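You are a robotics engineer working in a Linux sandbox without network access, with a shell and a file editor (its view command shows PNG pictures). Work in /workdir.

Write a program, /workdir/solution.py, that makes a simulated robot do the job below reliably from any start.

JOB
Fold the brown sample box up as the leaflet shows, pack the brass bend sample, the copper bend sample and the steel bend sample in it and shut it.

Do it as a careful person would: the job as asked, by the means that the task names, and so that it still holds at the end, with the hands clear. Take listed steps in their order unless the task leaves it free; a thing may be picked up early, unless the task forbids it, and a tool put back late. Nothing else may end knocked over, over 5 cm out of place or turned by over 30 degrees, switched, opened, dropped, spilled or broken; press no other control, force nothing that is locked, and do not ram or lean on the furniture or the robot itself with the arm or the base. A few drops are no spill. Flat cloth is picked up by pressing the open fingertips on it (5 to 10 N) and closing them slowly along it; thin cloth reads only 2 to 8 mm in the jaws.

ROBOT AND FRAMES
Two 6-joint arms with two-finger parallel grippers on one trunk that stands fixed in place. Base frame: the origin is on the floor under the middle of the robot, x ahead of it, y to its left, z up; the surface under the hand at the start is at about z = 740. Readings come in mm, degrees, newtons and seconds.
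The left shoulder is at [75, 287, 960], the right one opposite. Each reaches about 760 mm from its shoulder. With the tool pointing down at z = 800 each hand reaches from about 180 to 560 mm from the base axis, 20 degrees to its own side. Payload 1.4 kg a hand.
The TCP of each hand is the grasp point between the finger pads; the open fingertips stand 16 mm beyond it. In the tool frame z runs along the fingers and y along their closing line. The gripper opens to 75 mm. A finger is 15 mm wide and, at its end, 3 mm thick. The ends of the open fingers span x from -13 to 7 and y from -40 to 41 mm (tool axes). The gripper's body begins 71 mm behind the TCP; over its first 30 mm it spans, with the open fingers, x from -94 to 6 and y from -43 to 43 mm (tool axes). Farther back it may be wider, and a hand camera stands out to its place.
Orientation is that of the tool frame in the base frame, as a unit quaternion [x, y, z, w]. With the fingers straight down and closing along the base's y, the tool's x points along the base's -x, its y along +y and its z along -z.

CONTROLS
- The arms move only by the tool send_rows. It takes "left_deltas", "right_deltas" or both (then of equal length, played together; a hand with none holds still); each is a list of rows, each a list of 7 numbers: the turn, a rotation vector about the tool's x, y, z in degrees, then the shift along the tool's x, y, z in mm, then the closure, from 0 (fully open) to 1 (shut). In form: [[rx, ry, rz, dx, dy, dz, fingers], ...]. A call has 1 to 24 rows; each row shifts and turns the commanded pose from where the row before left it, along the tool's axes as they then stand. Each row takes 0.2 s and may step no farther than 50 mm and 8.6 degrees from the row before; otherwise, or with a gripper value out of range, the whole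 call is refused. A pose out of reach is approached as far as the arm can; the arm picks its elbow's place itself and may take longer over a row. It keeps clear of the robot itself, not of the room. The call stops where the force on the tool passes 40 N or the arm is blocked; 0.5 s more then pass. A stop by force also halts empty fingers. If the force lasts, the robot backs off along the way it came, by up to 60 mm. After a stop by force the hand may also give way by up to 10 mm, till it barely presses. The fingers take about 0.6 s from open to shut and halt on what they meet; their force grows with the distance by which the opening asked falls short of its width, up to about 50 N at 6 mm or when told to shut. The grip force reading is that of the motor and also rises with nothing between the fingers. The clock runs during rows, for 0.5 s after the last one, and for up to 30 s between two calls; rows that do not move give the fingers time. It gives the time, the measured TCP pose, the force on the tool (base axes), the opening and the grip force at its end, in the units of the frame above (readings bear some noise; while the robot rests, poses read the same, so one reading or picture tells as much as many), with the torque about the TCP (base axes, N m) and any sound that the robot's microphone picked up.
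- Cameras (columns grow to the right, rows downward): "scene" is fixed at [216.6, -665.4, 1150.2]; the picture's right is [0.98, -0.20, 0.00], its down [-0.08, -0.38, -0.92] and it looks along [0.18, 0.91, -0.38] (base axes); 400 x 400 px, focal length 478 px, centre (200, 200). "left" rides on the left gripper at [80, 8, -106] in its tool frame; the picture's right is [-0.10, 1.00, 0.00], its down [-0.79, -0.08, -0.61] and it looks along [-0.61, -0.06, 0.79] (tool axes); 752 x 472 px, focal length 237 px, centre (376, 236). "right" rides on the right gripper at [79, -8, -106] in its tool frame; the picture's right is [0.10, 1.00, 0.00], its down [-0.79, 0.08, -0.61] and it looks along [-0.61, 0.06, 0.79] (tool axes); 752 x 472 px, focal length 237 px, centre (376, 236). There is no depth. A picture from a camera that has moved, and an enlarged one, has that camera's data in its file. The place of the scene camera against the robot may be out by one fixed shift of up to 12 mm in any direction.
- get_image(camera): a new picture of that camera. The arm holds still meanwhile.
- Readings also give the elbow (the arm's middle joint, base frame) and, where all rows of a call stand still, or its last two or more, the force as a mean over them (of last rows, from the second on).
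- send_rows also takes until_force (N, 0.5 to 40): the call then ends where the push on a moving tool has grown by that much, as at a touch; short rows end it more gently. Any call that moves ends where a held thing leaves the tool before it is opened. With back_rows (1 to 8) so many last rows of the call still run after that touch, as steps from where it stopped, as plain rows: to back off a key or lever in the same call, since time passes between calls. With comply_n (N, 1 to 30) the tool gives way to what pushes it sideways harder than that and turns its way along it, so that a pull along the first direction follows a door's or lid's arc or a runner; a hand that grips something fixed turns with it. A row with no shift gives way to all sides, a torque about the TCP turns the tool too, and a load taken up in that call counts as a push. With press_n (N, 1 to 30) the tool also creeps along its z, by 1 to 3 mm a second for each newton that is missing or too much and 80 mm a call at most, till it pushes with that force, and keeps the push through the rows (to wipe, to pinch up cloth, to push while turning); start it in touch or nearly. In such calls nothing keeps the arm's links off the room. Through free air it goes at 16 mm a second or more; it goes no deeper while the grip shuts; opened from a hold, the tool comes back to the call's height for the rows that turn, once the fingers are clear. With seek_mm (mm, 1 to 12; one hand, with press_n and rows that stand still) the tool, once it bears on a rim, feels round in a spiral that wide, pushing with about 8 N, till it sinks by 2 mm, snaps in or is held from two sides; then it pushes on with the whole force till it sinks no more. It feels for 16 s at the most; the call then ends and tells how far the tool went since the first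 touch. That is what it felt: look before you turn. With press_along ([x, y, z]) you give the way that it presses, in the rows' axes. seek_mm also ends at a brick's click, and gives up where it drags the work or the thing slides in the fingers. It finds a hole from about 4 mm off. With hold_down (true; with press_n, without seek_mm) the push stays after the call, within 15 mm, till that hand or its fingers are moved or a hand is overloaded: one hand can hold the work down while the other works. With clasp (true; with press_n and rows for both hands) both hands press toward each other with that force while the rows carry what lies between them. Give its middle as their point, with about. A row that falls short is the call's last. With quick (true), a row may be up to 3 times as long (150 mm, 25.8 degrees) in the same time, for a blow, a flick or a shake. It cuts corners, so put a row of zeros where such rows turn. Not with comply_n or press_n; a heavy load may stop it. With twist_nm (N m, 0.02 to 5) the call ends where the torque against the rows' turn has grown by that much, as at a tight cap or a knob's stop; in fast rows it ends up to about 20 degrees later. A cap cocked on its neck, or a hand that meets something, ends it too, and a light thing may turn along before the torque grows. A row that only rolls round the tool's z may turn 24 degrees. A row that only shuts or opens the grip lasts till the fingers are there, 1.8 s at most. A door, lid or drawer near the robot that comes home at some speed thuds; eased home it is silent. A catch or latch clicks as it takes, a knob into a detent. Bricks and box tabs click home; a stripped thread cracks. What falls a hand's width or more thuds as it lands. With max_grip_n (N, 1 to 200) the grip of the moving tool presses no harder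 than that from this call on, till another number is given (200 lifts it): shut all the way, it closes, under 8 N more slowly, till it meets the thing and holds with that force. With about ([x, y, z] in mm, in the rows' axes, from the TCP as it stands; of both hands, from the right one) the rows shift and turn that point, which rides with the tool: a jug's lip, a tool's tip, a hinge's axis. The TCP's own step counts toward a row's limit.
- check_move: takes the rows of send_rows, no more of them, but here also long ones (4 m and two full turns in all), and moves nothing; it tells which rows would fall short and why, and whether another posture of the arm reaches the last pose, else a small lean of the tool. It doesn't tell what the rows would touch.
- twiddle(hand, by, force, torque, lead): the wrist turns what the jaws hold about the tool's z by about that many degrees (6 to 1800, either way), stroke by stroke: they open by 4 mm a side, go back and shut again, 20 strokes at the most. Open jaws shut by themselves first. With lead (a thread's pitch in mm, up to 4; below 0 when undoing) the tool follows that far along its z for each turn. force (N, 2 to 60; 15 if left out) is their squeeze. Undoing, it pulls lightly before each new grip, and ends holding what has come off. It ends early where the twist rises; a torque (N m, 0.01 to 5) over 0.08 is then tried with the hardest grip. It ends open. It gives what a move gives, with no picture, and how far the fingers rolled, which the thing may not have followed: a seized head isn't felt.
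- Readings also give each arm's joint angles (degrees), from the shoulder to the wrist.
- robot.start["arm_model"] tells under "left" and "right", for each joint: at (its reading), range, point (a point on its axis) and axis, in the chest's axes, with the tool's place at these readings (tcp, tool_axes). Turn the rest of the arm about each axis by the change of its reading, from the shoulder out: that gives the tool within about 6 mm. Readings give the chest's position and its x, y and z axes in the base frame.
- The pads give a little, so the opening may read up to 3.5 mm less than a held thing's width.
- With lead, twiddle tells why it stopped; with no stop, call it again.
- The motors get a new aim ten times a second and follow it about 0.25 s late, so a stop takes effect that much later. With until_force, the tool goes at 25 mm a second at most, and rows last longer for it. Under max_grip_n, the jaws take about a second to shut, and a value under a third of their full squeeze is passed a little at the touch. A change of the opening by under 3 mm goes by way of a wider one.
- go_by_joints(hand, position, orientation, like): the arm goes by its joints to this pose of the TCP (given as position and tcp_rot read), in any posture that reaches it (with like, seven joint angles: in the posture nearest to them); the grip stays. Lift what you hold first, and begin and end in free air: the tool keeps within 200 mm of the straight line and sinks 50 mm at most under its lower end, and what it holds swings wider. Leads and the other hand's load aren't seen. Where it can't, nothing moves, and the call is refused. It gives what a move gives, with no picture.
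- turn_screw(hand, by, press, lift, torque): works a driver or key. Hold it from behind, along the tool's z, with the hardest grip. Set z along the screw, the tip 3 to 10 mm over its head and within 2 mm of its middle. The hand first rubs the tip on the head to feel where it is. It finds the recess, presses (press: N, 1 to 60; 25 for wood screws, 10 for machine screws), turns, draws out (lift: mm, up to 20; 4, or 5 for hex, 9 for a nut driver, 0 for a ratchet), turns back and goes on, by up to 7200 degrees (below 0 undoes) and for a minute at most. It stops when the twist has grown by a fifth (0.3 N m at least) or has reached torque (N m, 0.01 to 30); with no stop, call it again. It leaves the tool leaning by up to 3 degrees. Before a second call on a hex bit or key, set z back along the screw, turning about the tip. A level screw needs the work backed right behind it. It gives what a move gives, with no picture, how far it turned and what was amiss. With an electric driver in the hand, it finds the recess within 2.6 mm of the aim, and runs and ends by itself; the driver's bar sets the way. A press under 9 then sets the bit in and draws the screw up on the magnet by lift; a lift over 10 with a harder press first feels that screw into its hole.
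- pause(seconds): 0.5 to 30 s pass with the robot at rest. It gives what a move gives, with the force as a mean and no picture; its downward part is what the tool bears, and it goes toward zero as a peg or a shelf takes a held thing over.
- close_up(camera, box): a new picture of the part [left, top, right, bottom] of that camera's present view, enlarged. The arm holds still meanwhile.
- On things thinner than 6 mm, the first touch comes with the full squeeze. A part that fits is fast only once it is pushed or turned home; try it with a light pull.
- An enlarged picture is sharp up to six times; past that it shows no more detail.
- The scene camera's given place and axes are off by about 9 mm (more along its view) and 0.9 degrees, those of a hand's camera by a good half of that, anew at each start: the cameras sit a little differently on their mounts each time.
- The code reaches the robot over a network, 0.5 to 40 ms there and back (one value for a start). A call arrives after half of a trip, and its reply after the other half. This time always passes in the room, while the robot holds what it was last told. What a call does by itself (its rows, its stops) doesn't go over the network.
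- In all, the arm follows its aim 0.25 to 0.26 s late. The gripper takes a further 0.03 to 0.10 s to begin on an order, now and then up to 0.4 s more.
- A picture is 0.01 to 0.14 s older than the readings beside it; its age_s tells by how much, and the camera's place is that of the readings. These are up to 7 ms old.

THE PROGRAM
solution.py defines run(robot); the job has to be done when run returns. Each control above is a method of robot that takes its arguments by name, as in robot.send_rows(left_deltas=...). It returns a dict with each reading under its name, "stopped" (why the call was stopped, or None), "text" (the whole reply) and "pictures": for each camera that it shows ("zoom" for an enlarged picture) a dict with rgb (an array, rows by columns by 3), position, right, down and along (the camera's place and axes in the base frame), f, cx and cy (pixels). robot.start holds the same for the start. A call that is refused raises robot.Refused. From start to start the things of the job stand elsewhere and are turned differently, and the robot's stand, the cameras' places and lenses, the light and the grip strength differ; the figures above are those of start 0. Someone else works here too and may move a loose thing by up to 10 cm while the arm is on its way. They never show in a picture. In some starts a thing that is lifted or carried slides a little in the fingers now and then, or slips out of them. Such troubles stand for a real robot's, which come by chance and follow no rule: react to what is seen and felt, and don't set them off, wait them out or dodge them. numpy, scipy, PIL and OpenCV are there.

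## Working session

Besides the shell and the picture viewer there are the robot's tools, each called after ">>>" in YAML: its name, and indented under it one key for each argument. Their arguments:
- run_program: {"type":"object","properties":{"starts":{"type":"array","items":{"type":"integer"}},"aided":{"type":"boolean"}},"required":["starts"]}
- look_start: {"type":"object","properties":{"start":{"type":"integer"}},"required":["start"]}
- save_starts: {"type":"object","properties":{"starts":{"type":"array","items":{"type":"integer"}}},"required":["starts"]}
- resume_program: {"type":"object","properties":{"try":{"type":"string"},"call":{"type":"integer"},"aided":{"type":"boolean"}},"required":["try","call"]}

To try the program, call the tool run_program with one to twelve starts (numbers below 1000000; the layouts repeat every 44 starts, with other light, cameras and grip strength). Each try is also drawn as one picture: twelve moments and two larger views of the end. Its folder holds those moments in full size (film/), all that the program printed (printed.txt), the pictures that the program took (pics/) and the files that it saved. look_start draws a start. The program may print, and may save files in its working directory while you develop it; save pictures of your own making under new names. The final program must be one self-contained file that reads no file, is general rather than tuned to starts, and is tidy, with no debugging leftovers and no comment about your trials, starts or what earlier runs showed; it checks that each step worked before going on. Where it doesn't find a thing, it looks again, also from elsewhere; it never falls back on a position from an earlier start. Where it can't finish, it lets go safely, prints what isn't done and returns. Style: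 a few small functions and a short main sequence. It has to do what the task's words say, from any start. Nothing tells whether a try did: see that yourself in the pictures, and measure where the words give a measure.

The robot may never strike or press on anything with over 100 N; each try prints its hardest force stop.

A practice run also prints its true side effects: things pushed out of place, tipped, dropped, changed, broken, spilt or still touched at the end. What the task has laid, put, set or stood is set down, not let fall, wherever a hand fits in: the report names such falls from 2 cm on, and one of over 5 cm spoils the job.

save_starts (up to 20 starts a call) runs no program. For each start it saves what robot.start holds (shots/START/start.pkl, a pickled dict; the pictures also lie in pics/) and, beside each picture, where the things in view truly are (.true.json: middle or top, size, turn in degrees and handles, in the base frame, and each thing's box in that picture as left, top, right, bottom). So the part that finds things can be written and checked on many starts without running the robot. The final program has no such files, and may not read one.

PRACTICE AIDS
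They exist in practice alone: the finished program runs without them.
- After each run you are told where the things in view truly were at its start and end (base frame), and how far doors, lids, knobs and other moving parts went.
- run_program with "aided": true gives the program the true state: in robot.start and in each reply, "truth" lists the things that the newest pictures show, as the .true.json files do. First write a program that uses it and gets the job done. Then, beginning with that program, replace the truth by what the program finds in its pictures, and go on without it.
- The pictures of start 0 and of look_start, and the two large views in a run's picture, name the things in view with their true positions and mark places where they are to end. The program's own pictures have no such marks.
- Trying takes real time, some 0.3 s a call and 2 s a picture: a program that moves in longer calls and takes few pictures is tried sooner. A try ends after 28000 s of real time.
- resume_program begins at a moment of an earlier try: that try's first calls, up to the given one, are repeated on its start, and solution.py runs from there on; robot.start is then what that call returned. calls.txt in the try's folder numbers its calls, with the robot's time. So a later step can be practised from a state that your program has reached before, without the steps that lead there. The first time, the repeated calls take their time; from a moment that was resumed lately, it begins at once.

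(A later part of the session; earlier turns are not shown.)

```bash
cd /workdir && ls && wc -l src/* dev/*
```

```text
__pycache__
dev
pics
runs
shots
solution.py
src
start0
    83 src/a_geom.py
   176 src/b_box.py
   137 src/c_arm.py
   252 src/d_rig.py
   420 src/e_steps.py
    22 dev/armfit.py
    13 dev/bodyfit.py
    19 dev/calprep.py
   196 dev/core.py
    17 dev/e1.py
    15 dev/e10.py
    20 dev/e11.py
    21 dev/e12.py
    29 dev/e13.py
    34 dev/e14.py
    30 dev/e2.py
    19 dev/e3.py
    17 dev/e4.py
    20 dev/e5.py
    17 dev/e6.py
    16 dev/e7.py
    13 dev/e8.py
    17 dev/e9.py
    72 dev/hooks.py
    40 dev/kin.py
    10 dev/lg.py
    10 dev/lg2.py
    37 dev/lib0.py
     1 dev/mk
     1 dev/mk2
    20 dev/mock.py
    46 dev/mock2.py
    17 dev/mont.py
    33 dev/pm.py
    21 dev/reach.py
    18 dev/reach2.py
     4 dev/spheres.npy
    20 dev/t_fit.py
    18 dev/top.py
    51 dev/vis0.py
    13 dev/vis1.py
    15 dev/x1.py
    25 dev/x2.py
    39 dev/x3.py
    10 dev/x4.py
    12 dev/x5.py
    14 dev/x6.py
    30 dev/x7.py
    13 dev/x8.py
  2193 total
```

```bash
cd /workdir && cat src/a_geom.py src/b_box.py
```

```text
"""Fold the sample box as its leaflet shows, pack the three bend samples and shut it.

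Box frame: origin under the middle of the base, u across the box, v toward the lid, z up.
Lengths are in mm, forces in N, and angles in degrees except for the arms' joints.
"""
import math
import re

import cv2
import numpy as np
from scipy.ndimage import map_coordinates
from scipy.spatial.transform import Rotation

TABLE = 740.0
DOWN = np.diag([-1.0, 1.0, -1.0])
TIP = np.array([0.0, 0.0, 16.0])


class Trouble(Exception):
    """A step did not go as it should."""


# ---------------------------------------------------------------- geometry

def vec(*values):
    return np.array(values, float)


def sin(degrees):
    return math.sin(math.radians(degrees))


def cos(degrees):
    return math.cos(math.radians(degrees))


def rotv(v):
    angle = math.sqrt(np.dot(v, v))
    if angle < 1e-12:
        return np.eye(3)
    x, y, z = np.divide(v, angle)
    K = np.array([[0, -z, y], [z, 0, -x], [-y, x, 0]])
    return np.eye(3) + math.sin(angle) * K + (1 - math.cos(angle)) * K @ K


def logr(R):
    return Rotation.from_matrix(R).as_rotvec()


def rot(x=0.0, y=0.0, z=0.0):
    return rotv(np.radians([x, y, z]))


def pose(R, p):
    T = np.eye(4)
    T[:3, :3], T[:3, 3] = R, p
    return T


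def inv(T):
    return pose(T[:3, :3].T, -T[:3, :3].T @ T[:3, 3])


def at(T, points):
    return np.asarray(points, float) @ T[:3, :3].T + T[:3, 3]


def raised(T, height):
    return pose(np.eye(3), [0, 0, height]) @ T


def axes_pose(axes, p):
    U, _, V = np.linalg.svd(np.array(axes).T)
    return pose(U @ V, p)


def between(A, B, mm=30.0, degrees=7.0, pivot=TIP, least=1):
    """Evenly spaced poses after A up to B, on which the pivot goes straight."""
    turn = logr(A[:3, :3].T @ B[:3, :3])
    a, b = at(A, pivot), at(B, pivot)
    n = max(least, math.ceil(np.linalg.norm(b - a) / mm), math.ceil(np.degrees(np.linalg.norm(turn)) / degrees))
    turned = [(t, A[:3, :3] @ rotv(t * turn)) for t in np.arange(1, n + 1) / n]
    return [pose(R, a + t * (b - a) - R @ pivot) for t, R in turned]


# ---------------------------------------------------------------- the box

CARD = 3.0


def mirrored(outline):
    return [(-u, v) for u, v in reversed(outline)]


def whole(half):
    return half + mirrored(half)


def strip(u, v0, v1):
    return whole([(u, v0), (u, v1)])


SIDE = [(79, -80.6), (130.4, -80.6), (130.4, 80.6), (79, 80.6)]
FRONT_EAR = [(82.5, -140), (118.5, -140), (128.5, -120), (128.5, -80.6), (82.5, -80.6)]
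BACK_EAR = [(82.5, 80.6), (128.5, 80.6), (128.5, 118.5), (118.5, 138.5), (82.5, 138.5)]
WING = [(74.6, 140), (80, 140.5), (90, 145), (100, 155), (110, 172), (118, 188), (118, 269), (74.6, 285)]
INNER = [(27, -190.5), (28, -193.5), (59, -193.5), (60, -190.5), (74, -190.5), (77, -142)]
SLOT = [(25.5, -80), (62, -80), (62, -75), (25.5, -75)]

# name: the panel it hangs on, a point of its crease, the way it points when flat, its outline
PANELS = {
    'base': (None, (0, 0), (0, 1), strip(79, -84.2, 84.2)),
    'near side': ('base', (-79, 0), (-1, 0), mirrored(SIDE)),
    'far side': ('base', (79, 0), (1, 0), SIDE),
    'near front ear': ('near side', (-105.5, -80.6), (0, -1), mirrored(FRONT_EAR)),
    'far front ear': ('far side', (105.5, -80.6), (0, -1), FRONT_EAR),
    'near back ear': ('near side', (-105.5, 80.6), (0, 1), mirrored(BACK_EAR)),
    'far back ear': ('far side', (105.5, 80.6), (0, 1), BACK_EAR),
    'front wall': ('base', (0, -84.2), (0, -1), strip(80.5, -135.1, -84.2)),
    'wall top': ('front wall', (0, -135.1), (0, -1), strip(77, -142, -135.1)),
    'inner wall': ('wall top', (0, -142), (0, -1), whole(INNER)),
    'back wall': ('base', (0, 84.2), (0, 1), strip(79, 84.2, 135.1)),
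    'lid': ('back wall', (0, 135.1), (0, 1), strip(74.6, 135.1, 293.4)),
    'near wing': ('lid', (-74.6, 228), (-1, 0), mirrored(WING)),
    'far wing': ('lid', (74.6, 228), (1, 0), WING),
    'tuck': ('lid', (0, 293.4), (0, 1), whole([(70, 293.4), (58.5, 335)])),
}
NAMES = list(PANELS)


def panel_map():
    """Which panel lies at each quarter mm of the flat blank, counted from 1."""
    labels = np.zeros((2200, 1120), np.uint8)
    shapes = [(k + 1, panel[3]) for k, panel in enumerate(PANELS.values())]
    for label, outline in shapes + [(0, SLOT), (0, mirrored(SLOT))]:
        cv2.fillPoly(labels, [np.round((np.array(outline) + (140, 200)) * 4).astype(np.int32)], label)
    return labels


def rim_points(step=5.0):
    """Points on both faces along all edges: place, direction of the edge, panel."""
    rows = []
    shapes = [(k, panel[3]) for k, panel in enumerate(PANELS.values())]
    for k, outline in shapes + [(0, SLOT), (0, mirrored(SLOT))]:
        for a, b in zip(np.array(outline, float), np.roll(outline, -1, 0)):
            length = np.linalg.norm(b - a)
            count = int((length - 2) / step)
            for t in (np.arange(count) + 0.5) / max(count, 1):
                rows += [[*(a + t * (b - a)), z, *(b - a) / length, 0, k] for z in (0, CARD)]
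    rows = np.array(rows)
    return rows[:, :3], rows[:, 3:6], rows[:, 6].astype(int)


LABELS = panel_map()
RIM, RIM_WAY, RIM_PANEL = rim_points()


def crease(name):
    """A point on a panel's crease and the axis that folds it up, on the flat blank."""
    _, (u, v), (du, dv), _ = PANELS[name]
    return vec(u, v, CARD / 2), vec(dv, -du, 0)


def folded(angles):
    """The pose of each panel in the box frame."""
    poses = [np.eye(4)]
    for name, angle in zip(NAMES[1:], angles[1:]):
        point, axis = crease(name)
        R = rotv(axis * math.radians(angle))
        poses.append(poses[NAMES.index(PANELS[name][0])] @ pose(R, point - R @ point))
    return np.array(poses)


def carries(name, other):
    return other is not None and (other == name or carries(name, PANELS[other][0]))


CARRIES = np.array([[carries(a, b) for b in NAMES] for a in NAMES])


def box_frame(place):
    return pose(rot(z=place[2]), [place[0], place[1], TABLE])


# ---------------------------------------------------------------- pictures

class Picture:
    """A camera picture, its colours evened out by the green of the table."""

    def __init__(self, data):
        self.f, self.centre = data['f'], vec(data['cx'], data['cy']) - 0.5
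        self.given = axes_pose([data['right'], data['down'], data['along']], data['position'])
        rgb = cv2.GaussianBlur(data['rgb'].astype(np.float32), (0, 0), 0.7) + 1
        table = rgb[(rgb[..., 1] > 1.12 * rgb[..., 0]) & (rgb[..., 1] > rgb[..., 2]) & (rgb[..., 1] > 60)]
        if len(table) > 2000:
            rgb *= (vec(0.76, 1, 0.86) / np.median(table / table[:, 1:2], 0)).astype(np.float32)
        self.rgb = rgb
        red, green, blue = np.moveaxis(rgb, 2, 0)
        self.card = (red > 1.08 * green) & (red < 1.5 * green) & (blue < 0.87 * green) & (blue > 0.52 * green) & (red > 40)
        self.table = (red < 0.9 * green) & (blue < green) & (green > 32)
        self.redness = red - green

    def pixels(self, points):
        return self.centre + self.f * points[..., :2] / np.maximum(points[..., 2:], 1e-3)

    def rays(self, pixels):
        return np.concatenate([(pixels - self.centre) / self.f, np.ones_like(pixels[..., :1])], -1)

    def read(self, layer, pixels, order=0):
        return map_coordinates(layer, [pixels[..., 1], pixels[..., 0]], order=order)


def covered(poses, rays):
    """Which rays from the camera meet a panel; the panels' poses are in the camera's frame."""
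    hit = np.zeros(len(rays), bool)
    for k, T in enumerate(poses):
        eye, ways = inv(T)[:3, 3], rays @ T[:3, :3]
        for z in (0, CARD / 2, CARD):
            depth = (z - eye[2]) / (ways[:, 2] + 1e-12)
            cell = np.clip((eye[:2] + depth[:, None] * ways[:, :2] + (140.1, 200.1)) * 4, 0, (1119, 2199)).astype(int)
            hit |= (depth > 0) & (LABELS[cell[:, 1], cell[:, 0]] == k + 1)
    return hit


def rim_in(poses, which):
    T = poses[RIM_PANEL[which]]
    return np.einsum('nij,nj->ni', T[:, :3, :3], RIM[which]) + T[:, :3, 3]


def silhouette(picture, poses, panels):
    """The rim points of these panels that bound the box in a picture, their pixels and outward normals."""
    which = np.nonzero(panels[RIM_PANEL])[0]
    points = rim_in(poses, which)
    pixels = picture.pixels(points)
    way = picture.pixels(points + np.einsum('nij,nj->ni', poses[RIM_PANEL[which], :3, :3], RIM_WAY[which])) - pixels
    normals = way[:, ::-1] * (1, -1) / (np.linalg.norm(way, axis=1)[:, None] + 1e-9)
    inside = (points[:, 2] > 30) & (pixels > 4).all(1) & (pixels < np.array(picture.card.shape[::-1]) - 5).all(1)
    which, pixels, normals = which[inside], pixels[inside], normals[inside]
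    step = normals * (0.35 * picture.f / points[inside, 2:])
    ahead, behind = (covered(poses, picture.rays(pixels + way * step)) for way in (1, -1))
    normals[ahead] *= -1
    keep = (ahead != behind) & ~covered(poses, picture.rays(pixels + 4.5 * normals))
    return which[keep], pixels[keep], normals[keep]


def find_edges(picture, pixels, normals, reach):
    """How far along each normal the nearest edge from card to table lies, or nan."""
    offsets = np.arange(-reach - 3, reach + 3.1, 0.5)
    line = pixels[:, None] + normals[:, None] * offsets[:, None]
    card, table = (picture.read(layer.view(np.uint8), line) > 0 for layer in (picture.card, picture.table))
    redness = picture.read(picture.redness, line, 1)
    fall = redness[:, 3:-9] + redness[:, 4:-8] - redness[:, 8:-4] - redness[:, 9:-3]
    score = fall * ((card[:, :-12] | card[:, 2:-10]) & (table[:, 12:] | table[:, 10:-2]))
    best = (score * (1 - 0.4 * abs(offsets[6:-6]) / reach)).argmax(1).clip(2, fall.shape[1] - 3)
    near = best[:, None] + np.arange(-2, 3)
    best = np.take_along_axis(near, np.take_along_axis(fall, near, 1).argmax(1)[:, None], 1)[:, 0].clip(1, fall.shape[1] - 2)
    before, peak, after = (fall[np.arange(len(best)), best + k] for k in (-1, 0, 1))
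    shift = np.clip(0.5 * (after - before) / np.maximum(2 * peak - before - after, 1e-3), -1, 1)
    return np.where(score.max(1, initial=0) > 15, offsets[6:-6][best] + 0.5 * shift, np.nan)
```

```bash
cd /workdir && cat src/c_arm.py src/d_rig.py
```

```text
# ---------------------------------------------------------------- the arms

JOINTS = [0, 1, 3, 4, 5, 6]
STIFFNESS = vec(80, 80, 80, 10, 10, 10) * 1000
# An arm's errors: joint offsets, sag, shift and tilt of its base, shift and turn of its camera, play.
ARM_ERROR = np.r_[np.zeros(6), -0.4, -0.1, -2, -2.5, np.zeros(17)]
ARM_DOUBT = np.r_[1, 1.5, 1.5, 2.5, 2, 3, 0.5, 0.5, 0.7, 1, 10, 5, 6, 0.5, 1, 5, 5, 5, 0.6, 0.6, 0.6, [0.12] * 6]
FINGERTIPS = np.array([[6, -39.4, 16], [6, 39.4, 16]])


class Chain:
    """The kinematics of an arm as its motors read it."""

    def __init__(self, model, chest):
        self.zero, self.limits = (np.radians(np.array(model[key])[JOINTS]) for key in ('at', 'range'))
        self.points = np.array(model['point'])[JOINTS] + chest
        self.axes = np.array(model['axis'])[JOINTS]
        self.axes /= np.linalg.norm(self.axes, axis=1)[:, None]
        self.tool = axes_pose(model['tool_axes'], np.array(model['tcp']) + chest)

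    def links(self, q):
        """The tool's pose, and a point and the axis of each joint."""
        R, shift, points, axes = np.eye(3), np.zeros(3), [], []
        for point, axis, angle in zip(self.points, self.axes, q - self.zero):
            points.append(R @ point + shift)
            axes.append(R @ axis)
            R = R @ rotv(axis * angle)
            shift = points[-1] - R @ point
        return pose(R, shift) @ self.tool, np.array(points), np.array(axes)

    def forward(self, q):
        return self.links(q)[0]

    def levers(self, q, point):
        """How a point of the tool moves with each joint."""
        T, points, axes = self.links(q)
        return np.cross(axes, at(T, point) - points)

    def inverse(self, goal, q):
        """Joint angles for a pose, and by how much they miss it."""
        for _ in range(40):
            T, points, axes = self.links(q)
            miss = np.r_[goal[:3, 3] - T[:3, 3], 200 * logr(goal[:3, :3] @ T[:3, :3].T)]
            if miss @ miss < 0.01:
                break
            J = np.vstack([np.cross(axes, T[:3, 3] - points).T, 200 * axes.T])
            step = np.linalg.solve(J.T @ J + 25 * np.eye(6), J.T @ miss)
            q = np.clip(q + step * min(1, 0.4 / abs(step).max()), *self.limits.T)
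        return q, np.linalg.norm(miss)


class Arm:
    """An arm with soft joints: where it really is, and what to order so that it goes and pushes as wanted."""

    def __init__(self, start, name, slots, state):
        self.name, self.slots, self.state = name, slots, state
        self.chain = Chain(start['arm_model'][name], vec(0, 0, 960))
        self.take(start)
        self.mount = inv(self.reading) @ Picture(start['pictures'][name]).given
        self.ordered, self.aim, self.goal = self.reading, self.q, self.pose
        self.lead, self.bias = np.zeros(6), np.zeros(6)
        self.opening, self.push, self.point = 75.0, np.zeros(3), TIP
        self.brightest = 0

    def take(self, reply):
        name = self.name
        self.reading = pose(Rotation.from_quat(reply[name + '_tcp_rot']).as_matrix(), reply[name + '_position'])
        self.q = self.chain.inverse(self.reading, np.radians(np.array(reply[name + '_joint angles'])[JOINTS]))[0]
        self.gap, self.grip = reply[name + '_finger_gap'], reply[name + '_gripper_force']

    def load(self, q):
        return self.chain.levers(q, (-44, 0, -100))[:, 2] / 300

    def real(self, q, error=None):
        error = self.state[self.slots] if error is None else error
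        T = self.chain.forward(q + np.radians(error[:6] + error[21:] + np.r_[0, error[6:10], 0] * self.load(q)))
        base, R = self.chain.points[0], rot(*error[13:15])
        return pose(R, base + error[10:13] - R @ base) @ T

    @property
    def pose(self):
        return self.real(self.q)

    def lens(self, error):
        return self.mount @ pose(rot(*error[18:21]), error[15:18])

    def view(self, error):
        return self.real(self.q, error) @ self.lens(error)

    def solve(self, goal, q):
        for _ in range(2):
            q, miss = self.chain.inverse(goal @ inv(self.real(q)) @ self.chain.forward(q), q)
        return q, miss

    def order(self):
        """The pose to order: ahead of the aim by the joints' friction and by what the push needs."""
        load = abs(self.load(self.aim))
        friction = np.radians([0.22, 0.35 + 0.6 * load[1], 0.45 + 0.25 * load[2], 0.65, 0.6, 0.6])
        levers = self.chain.levers(self.aim, self.point)
        strain = levers @ self.push / STIFFNESS
        q = self.aim + self.lead * friction + self.bias + strain / max(1, np.linalg.norm(strain @ levers) / 104)
        return self.chain.forward(np.clip(q, self.chain.limits[:, 0] + 0.02, self.chain.limits[:, 1] - 0.02))

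    def head_for(self, goal):
        q, miss = self.solve(goal, self.aim)
        if miss > 8:
            raise Trouble(f'the {self.name} hand cannot reach')
        self.lead = np.clip(self.lead + (q - self.aim) / math.radians(0.25), -1, 1)
        self.aim, self.goal = q, goal

    def easy(self, goal):
        """Whether a pose lies well within the joints' ranges."""
        q, miss = self.solve(goal, np.radians([0, 40, 90, 40, 90, 0]))
        q = np.degrees(q)
        return miss < 1 and q[2] > 35 and abs(q[3]) < 80 and abs(q[5]) < 110

    def leaned(self, goal):
        """The pose, leaned about the fingertips as far as is needed to reach it."""
        tip = at(goal, TIP)
        axis = np.cross(tip - self.chain.points[0], [0, 0, 1])
        for angle in np.radians(np.arange(0, 70, 5)):
            R = rotv(axis / np.linalg.norm(axis) * angle) @ goal[:3, :3]
            if self.easy(pose(R, tip - R @ TIP)):
                return pose(R, tip - R @ TIP)
        raise Trouble(f'the {self.name} hand cannot reach')


class SceneCamera:
    name = 'scene'

    def __init__(self, start, slots):
        self.slots, self.picture = slots, Picture(start['pictures']['scene'])

    def view(self, error):
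        return self.picture.given @ pose(rot(*error[3:]), error[:3])


# ---------------------------------------------------------------- the robot and what it knows

PLACE, ANGLES = np.arange(60, 63), np.arange(63, 63 + len(NAMES))
PLAY = np.r_[21:27, 48:54]


class Rig:
    """The robot, with one joint estimate of its own errors and of the box's place and folds."""

    def __init__(self, robot):
        self.robot = robot
        self.state = np.r_[ARM_ERROR, ARM_ERROR, np.zeros(9 + len(NAMES))]
        self.cov = np.diag(np.r_[ARM_DOUBT, ARM_DOUBT, [10] * 3, [1] * 3, 15, 15, 4, [0.1] * len(NAMES)] ** 2)
        self.left = Arm(robot.start, 'left', np.arange(27), self.state)
        self.right = Arm(robot.start, 'right', np.arange(27, 54), self.state)
        self.scene = SceneCamera(robot.start, np.arange(54, 60))

    @property
    def box(self):
        return box_frame(self.state[PLACE])

    def angle(self, name):
        return self.state[ANGLES[NAMES.index(name)]]

    def forget(self, slots, value, doubt):
        self.state[slots] = value
        self.cov[slots, :] = self.cov[:, slots] = 0
        self.cov[slots, slots] = np.square(doubt)

    def expect(self, name, angle, doubt):
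        self.forget(ANGLES[NAMES.index(name)], angle, doubt)

    def loosen(self, mm, degrees):
        self.cov[PLACE, PLACE] += np.square([mm, mm, degrees])

    def tool(self, place, yaw=0.0, roll=0.0, pitch=0.0, point=TIP):
        """The tool pose that has a point of the tool at a place in the box frame."""
        R = rot(z=yaw) @ DOWN @ rot(x=roll) @ rot(y=pitch)
        return self.box @ pose(R, np.array(place, float) - R @ point)

    def where(self, arm):
        return at(inv(self.box) @ arm.pose, arm.point)

    def picture(self, eye, window=None):
        if window is None:
            return Picture(self.robot.get_image(camera=eye.name)['pictures'][eye.name])
        return Picture(self.robot.close_up(camera=eye.name, box=window)['pictures']['zoom'])

    def send(self, orders, **options):
        """Sends lists of (pose, opening) to the arms, after asking whether they can follow."""
        first, count = 0, max(len(rows) for rows in orders.values())
        while first < count:
            call, ends, last = {}, {}, min(count, first + 24)
            for arm, rows in orders.items():
                T, deltas = arm.ordered, []
                for k in range(first, last):
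                    target, opening = rows[min(k, len(rows) - 1)]
                    step = inv(T) @ target
                    turn, shift = logr(step[:3, :3]), step[:3, 3]
                    part = 1 / max(1, np.linalg.norm(turn) / math.radians(8.5), np.linalg.norm(shift) / 49)
                    deltas.append(np.r_[np.degrees(turn * part), shift * part, np.clip(1 - opening / 75, 0, 1)].tolist())
                    T = T @ pose(rotv(turn * part), shift * part)
                call[arm.name + '_deltas'], ends[arm] = deltas, T
            verdict = self.robot.check_move(**call)['text']
            if 'short' in verdict:
                raise Trouble(verdict[:200])
            reply = self.robot.send_rows(**call, **options)
            stop = reply['stopped']
            for arm in (self.left, self.right):
                arm.take(reply)
                arm.ordered = arm.reading if stop else ends.get(arm, arm.ordered)
            if not stop:
                first = last
            elif 'left the tool' in stop:
                first, count = first + int(re.search(r'row (\d+)', stop).group(1)) - 1, count + 2
                for arm in {self.left, self.right} - set(orders):
                    self.send({arm: [(arm.order(), arm.opening)] * 3})
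            else:
                raise Trouble(stop)

    def play(self, paths, hold=0, **options):
        """Moves arms along paths. A step is a pose, or a pose with new push, point or opening."""
        orders = {}
        for arm, path in paths.items():
            rows = []
            for step in path:
                goal, changes = step if isinstance(step, tuple) else (step, {})
                vars(arm).update(changes)
                arm.head_for(goal)
                rows.append((arm.order(), arm.opening))
            orders[arm] = rows + rows[-1:] * hold
        self.send(orders, **options)

    def go(self, arm, goal, mm=30, degrees=7, hold=0, **options):
        self.play({arm: between(arm.goal, goal, mm, degrees)}, hold, **options)

    def ramp(self, arm, goals, force):
        """A path on which the push changes evenly to a force given in the box frame."""
        change = self.box[:3, :3] @ force - arm.push
        return [(goal, dict(push=arm.push + change * (k + 1) / len(goals))) for k, goal in enumerate(goals)]

    def press(self, arm, force, goal=None, mm=3, rows=4, hold=1):
        goals = between(arm.goal, arm.goal if goal is None else goal, mm, 3, arm.point, rows)
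        self.play({arm: self.ramp(arm, goals, force)}, hold)

    def settle(self, arm, tolerance=1.0, tries=2):
        """Takes up what friction has left between the tool and its goal."""
        for _ in range(tries):
            if np.linalg.norm(at(arm.pose, arm.point) - at(arm.goal, arm.point)) < tolerance:
                return
            miss = arm.aim - arm.q
            off = abs(miss) > math.radians(0.08)
            short = off & (miss * arm.lead > 0)
            arm.bias = np.clip(arm.bias + 0.8 * miss * short, -0.02, 0.02)
            arm.lead = np.where(off & ~short, np.sign(miss), arm.lead)
            self.send({arm: [(arm.order(), arm.opening)] * 2})

    def land(self, arm, goal, force):
        """Sets the tool down by position and only then builds up a push, which would drive it aside in the air."""
        self.go(arm, raised(goal, 9), hold=2)
        self.settle(arm, 1.5)
        self.go(arm, raised(goal, -5), mm=3.5, hold=1)
        self.press(arm, force, goal, rows=5)

    def feel(self, arm, goal):
        """How much higher than a pose the tool really meets what lies under it."""
        self.go(arm, raised(goal, 10), mm=15, hold=2)
        self.settle(arm, 1.5)
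        self.go(arm, raised(goal, -9), mm=3, hold=2)
        return (at(arm.pose, arm.point) - at(goal, arm.point))[2]

    def lift(self, arm, height):
        if arm.push.any():
            self.press(arm, np.zeros(3), hold=0)
        self.go(arm, raised(arm.goal, height), mm=15)


# ---------------------------------------------------------------- seeing the box

def seen_from(eye, state):
    return inv(eye.view(state[eye.slots])) @ box_frame(state[PLACE])


def edge_slopes(rig, eye, picture, which, normals):
    """How far each rim point moves along its normal with each number of the state."""
    view = seen_from(eye, rig.state)
    poses = view @ folded(rig.state[ANGLES])
    points = rim_in(poses, which)
    pull = np.c_[normals, -(normals * points[:, :2]).sum(1) / points[:, 2]] * picture.f / points[:, 2:]
    slopes = np.zeros((len(which), len(rig.state)))
    for slot in np.r_[eye.slots, PLACE]:
        nudged = rig.state.copy()
        nudged[slot] += 0.01
        slopes[:, slot] = ((at(seen_from(eye, nudged) @ inv(view), points) - points) * pull).sum(1) / 0.01
    for k, name in enumerate(NAMES[1:], 1):
        point, axis = crease(name)
        swing = np.cross(poses[k, :3, :3] @ axis, points - at(poses[k], point))
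        slopes[:, ANGLES[k]] = np.radians((swing * pull).sum(1)) * CARRIES[k, RIM_PANEL[which]]
    return slopes


def best_angle(rig, eye, picture, name, low, likely, high):
    """The fold of a panel at which most of the box's outline lies on edges in the picture."""
    view, angles, k = seen_from(eye, rig.state), rig.state[ANGLES], NAMES.index(name)
    tried, scores = np.arange(low, high + 1, 1.5), []
    for angles[k] in tried:
        _, pixels, normals = silhouette(picture, view @ folded(angles), CARRIES[k])
        offsets = find_edges(picture, pixels, normals, 3)
        on_table = picture.read(picture.table.view(np.uint8), pixels - 3 * normals)
        scores.append(np.nansum(1 / (1 + offsets ** 2)) - 0.5 * on_table.sum() - 0.04 * abs(angles[k] - likely))
    return tried[np.argmax(scores)]


def fit_box(rig, eye, picture, ranges=None, reaches=(12, 8, 5, 3, 2)):
    """Fits the whole estimate to a picture; ranges gives the least, likely and most of uncertain folds.

    Returns the number of outline points that then lie on an edge, and of those that miss.
    """
    ranges = ranges or {}
    rig.forget(PLAY, 0, ARM_DOUBT[-1])
    for name, (_, likely, _) in ranges.items():
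        rig.expect(name, likely, 8)
    prior, firmness = rig.state.copy(), np.linalg.inv(rig.cov)
    panels = ~CARRIES[[NAMES.index(name) for name in ranges]].any(0)
    for reach in reaches:
        if reach == 3:
            for name, limits in ranges.items():
                slot = ANGLES[NAMES.index(name)]
                prior[slot] = rig.state[slot] = best_angle(rig, eye, picture, name, *limits)
            panels[:] = True
        which, pixels, normals = silhouette(picture, seen_from(eye, rig.state) @ folded(rig.state[ANGLES]), panels)
        offsets = find_edges(picture, pixels, normals, reach)
        found = np.isfinite(offsets)
        slopes, change = edge_slopes(rig, eye, picture, which[found], normals[found]), np.zeros(len(prior))
        for _ in range(4):
            misses = offsets[found] - slopes @ change
            weighed = slopes.T / (1 + (misses / (0.3 + reach / 6)) ** 2) / 1.2 ** 2
            total = firmness + weighed @ slopes
            change += np.linalg.solve(total, weighed @ misses - firmness @ (rig.state + change - prior))
        rig.state += change
    rig.cov = np.linalg.inv(total)
    rig.forget(PLAY, 0, ARM_DOUBT[-1])
    astray = picture.read(picture.table.view(np.uint8), pixels - 3 * normals) | picture.read(picture.card.view(np.uint8), pixels + 3 * normals)
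    return int((abs(misses) < 1.2).sum()), int((astray[~found] > 0).sum())


def search_box(rig, eye, picture, shifts, turns):
    """Takes the place, among shifts and turns of the present one, at which the outline fits the picture best."""
    view, place = inv(eye.view(rig.state[eye.slots])), rig.state[PLACE]
    poses = folded(rig.state[ANGLES])
    grid = np.mgrid[-150:151:14, -210:351:14, 3:4].reshape(3, -1).T.astype(float)
    cells = np.clip((grid[:, :2] + (140, 200)) * 4, 0, (1119, 2199)).astype(int)
    labels = LABELS[cells[:, 1], cells[:, 0]].astype(int)
    T = poses[labels[labels > 0] - 1]
    points = np.einsum('nij,nj->ni', T[:, :3, :3], grid[labels > 0]) + T[:, :3, 3]
    worth = cv2.GaussianBlur(picture.card - picture.table.astype(np.float32), (0, 0), 2)
    offsets = np.array([(x, y, 0) for x in shifts[0] for y in shifts[1]], float)
    scores = [picture.read(worth, picture.pixels(at(view, at(box_frame(place + (0, 0, turn)), points) + offsets[:, None]))).sum(1)
              for turn in turns]
    turn, offset = np.unravel_index(np.argmax(scores), np.shape(scores))
    rig.state[PLACE] = place + offsets[offset] + (0, 0, turns[turn])


def find_fingertips(brightest, guesses):
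    """The pixels of both open fingertips in the brightest of several pictures, where only the fingers are dark."""
    tips = []
    for corner in guesses.astype(int) - (30, 25):
        patch = cv2.resize(brightest[corner[1]:corner[1] + 60, corner[0]:corner[0] + 60], None, fx=5, fy=5, interpolation=cv2.INTER_CUBIC)
        level = (np.percentile(patch[-40:], 15) + np.percentile(patch[:100], 30)) / 2
        for _ in range(2):
            labels = cv2.connectedComponents((patch < level).astype(np.uint8))[1]
            rows, columns = np.nonzero(labels == np.bincount(labels[-1], minlength=2)[1:].argmax() + 1)
            top = rows.min()
            column = int(round(columns[rows < top + 8].mean()))
            level = (np.median(patch[top + 25:top + 35, column - 3:column + 4])
                     + np.median(patch[max(0, top - 25):max(1, top - 12), column - 10:column + 11])) / 2
        tips.append(corner + vec(column + 0.5, top) / 5 - 0.5)
    return np.array(tips)


def fit_fingertips(rig, arm, picture):
    """Finds how the hand's camera sits, from where it shows the fingertips."""
    def expected(state):
        return picture.pixels(at(inv(arm.lens(state[arm.slots])), FINGERTIPS)).ravel()

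    misses = find_fingertips(arm.brightest, expected(rig.state).reshape(2, 2)).ravel() - expected(rig.state)
    slopes = np.array([expected(rig.state + nudge) - expected(rig.state) for nudge in np.eye(len(rig.state)) * 0.01]).T / 0.01
    gain = rig.cov @ slopes.T @ np.linalg.inv(slopes @ rig.cov @ slopes.T + np.eye(4) * 0.4 ** 2)
    rig.state += gain @ misses
    rig.cov -= gain @ slopes @ rig.cov
```

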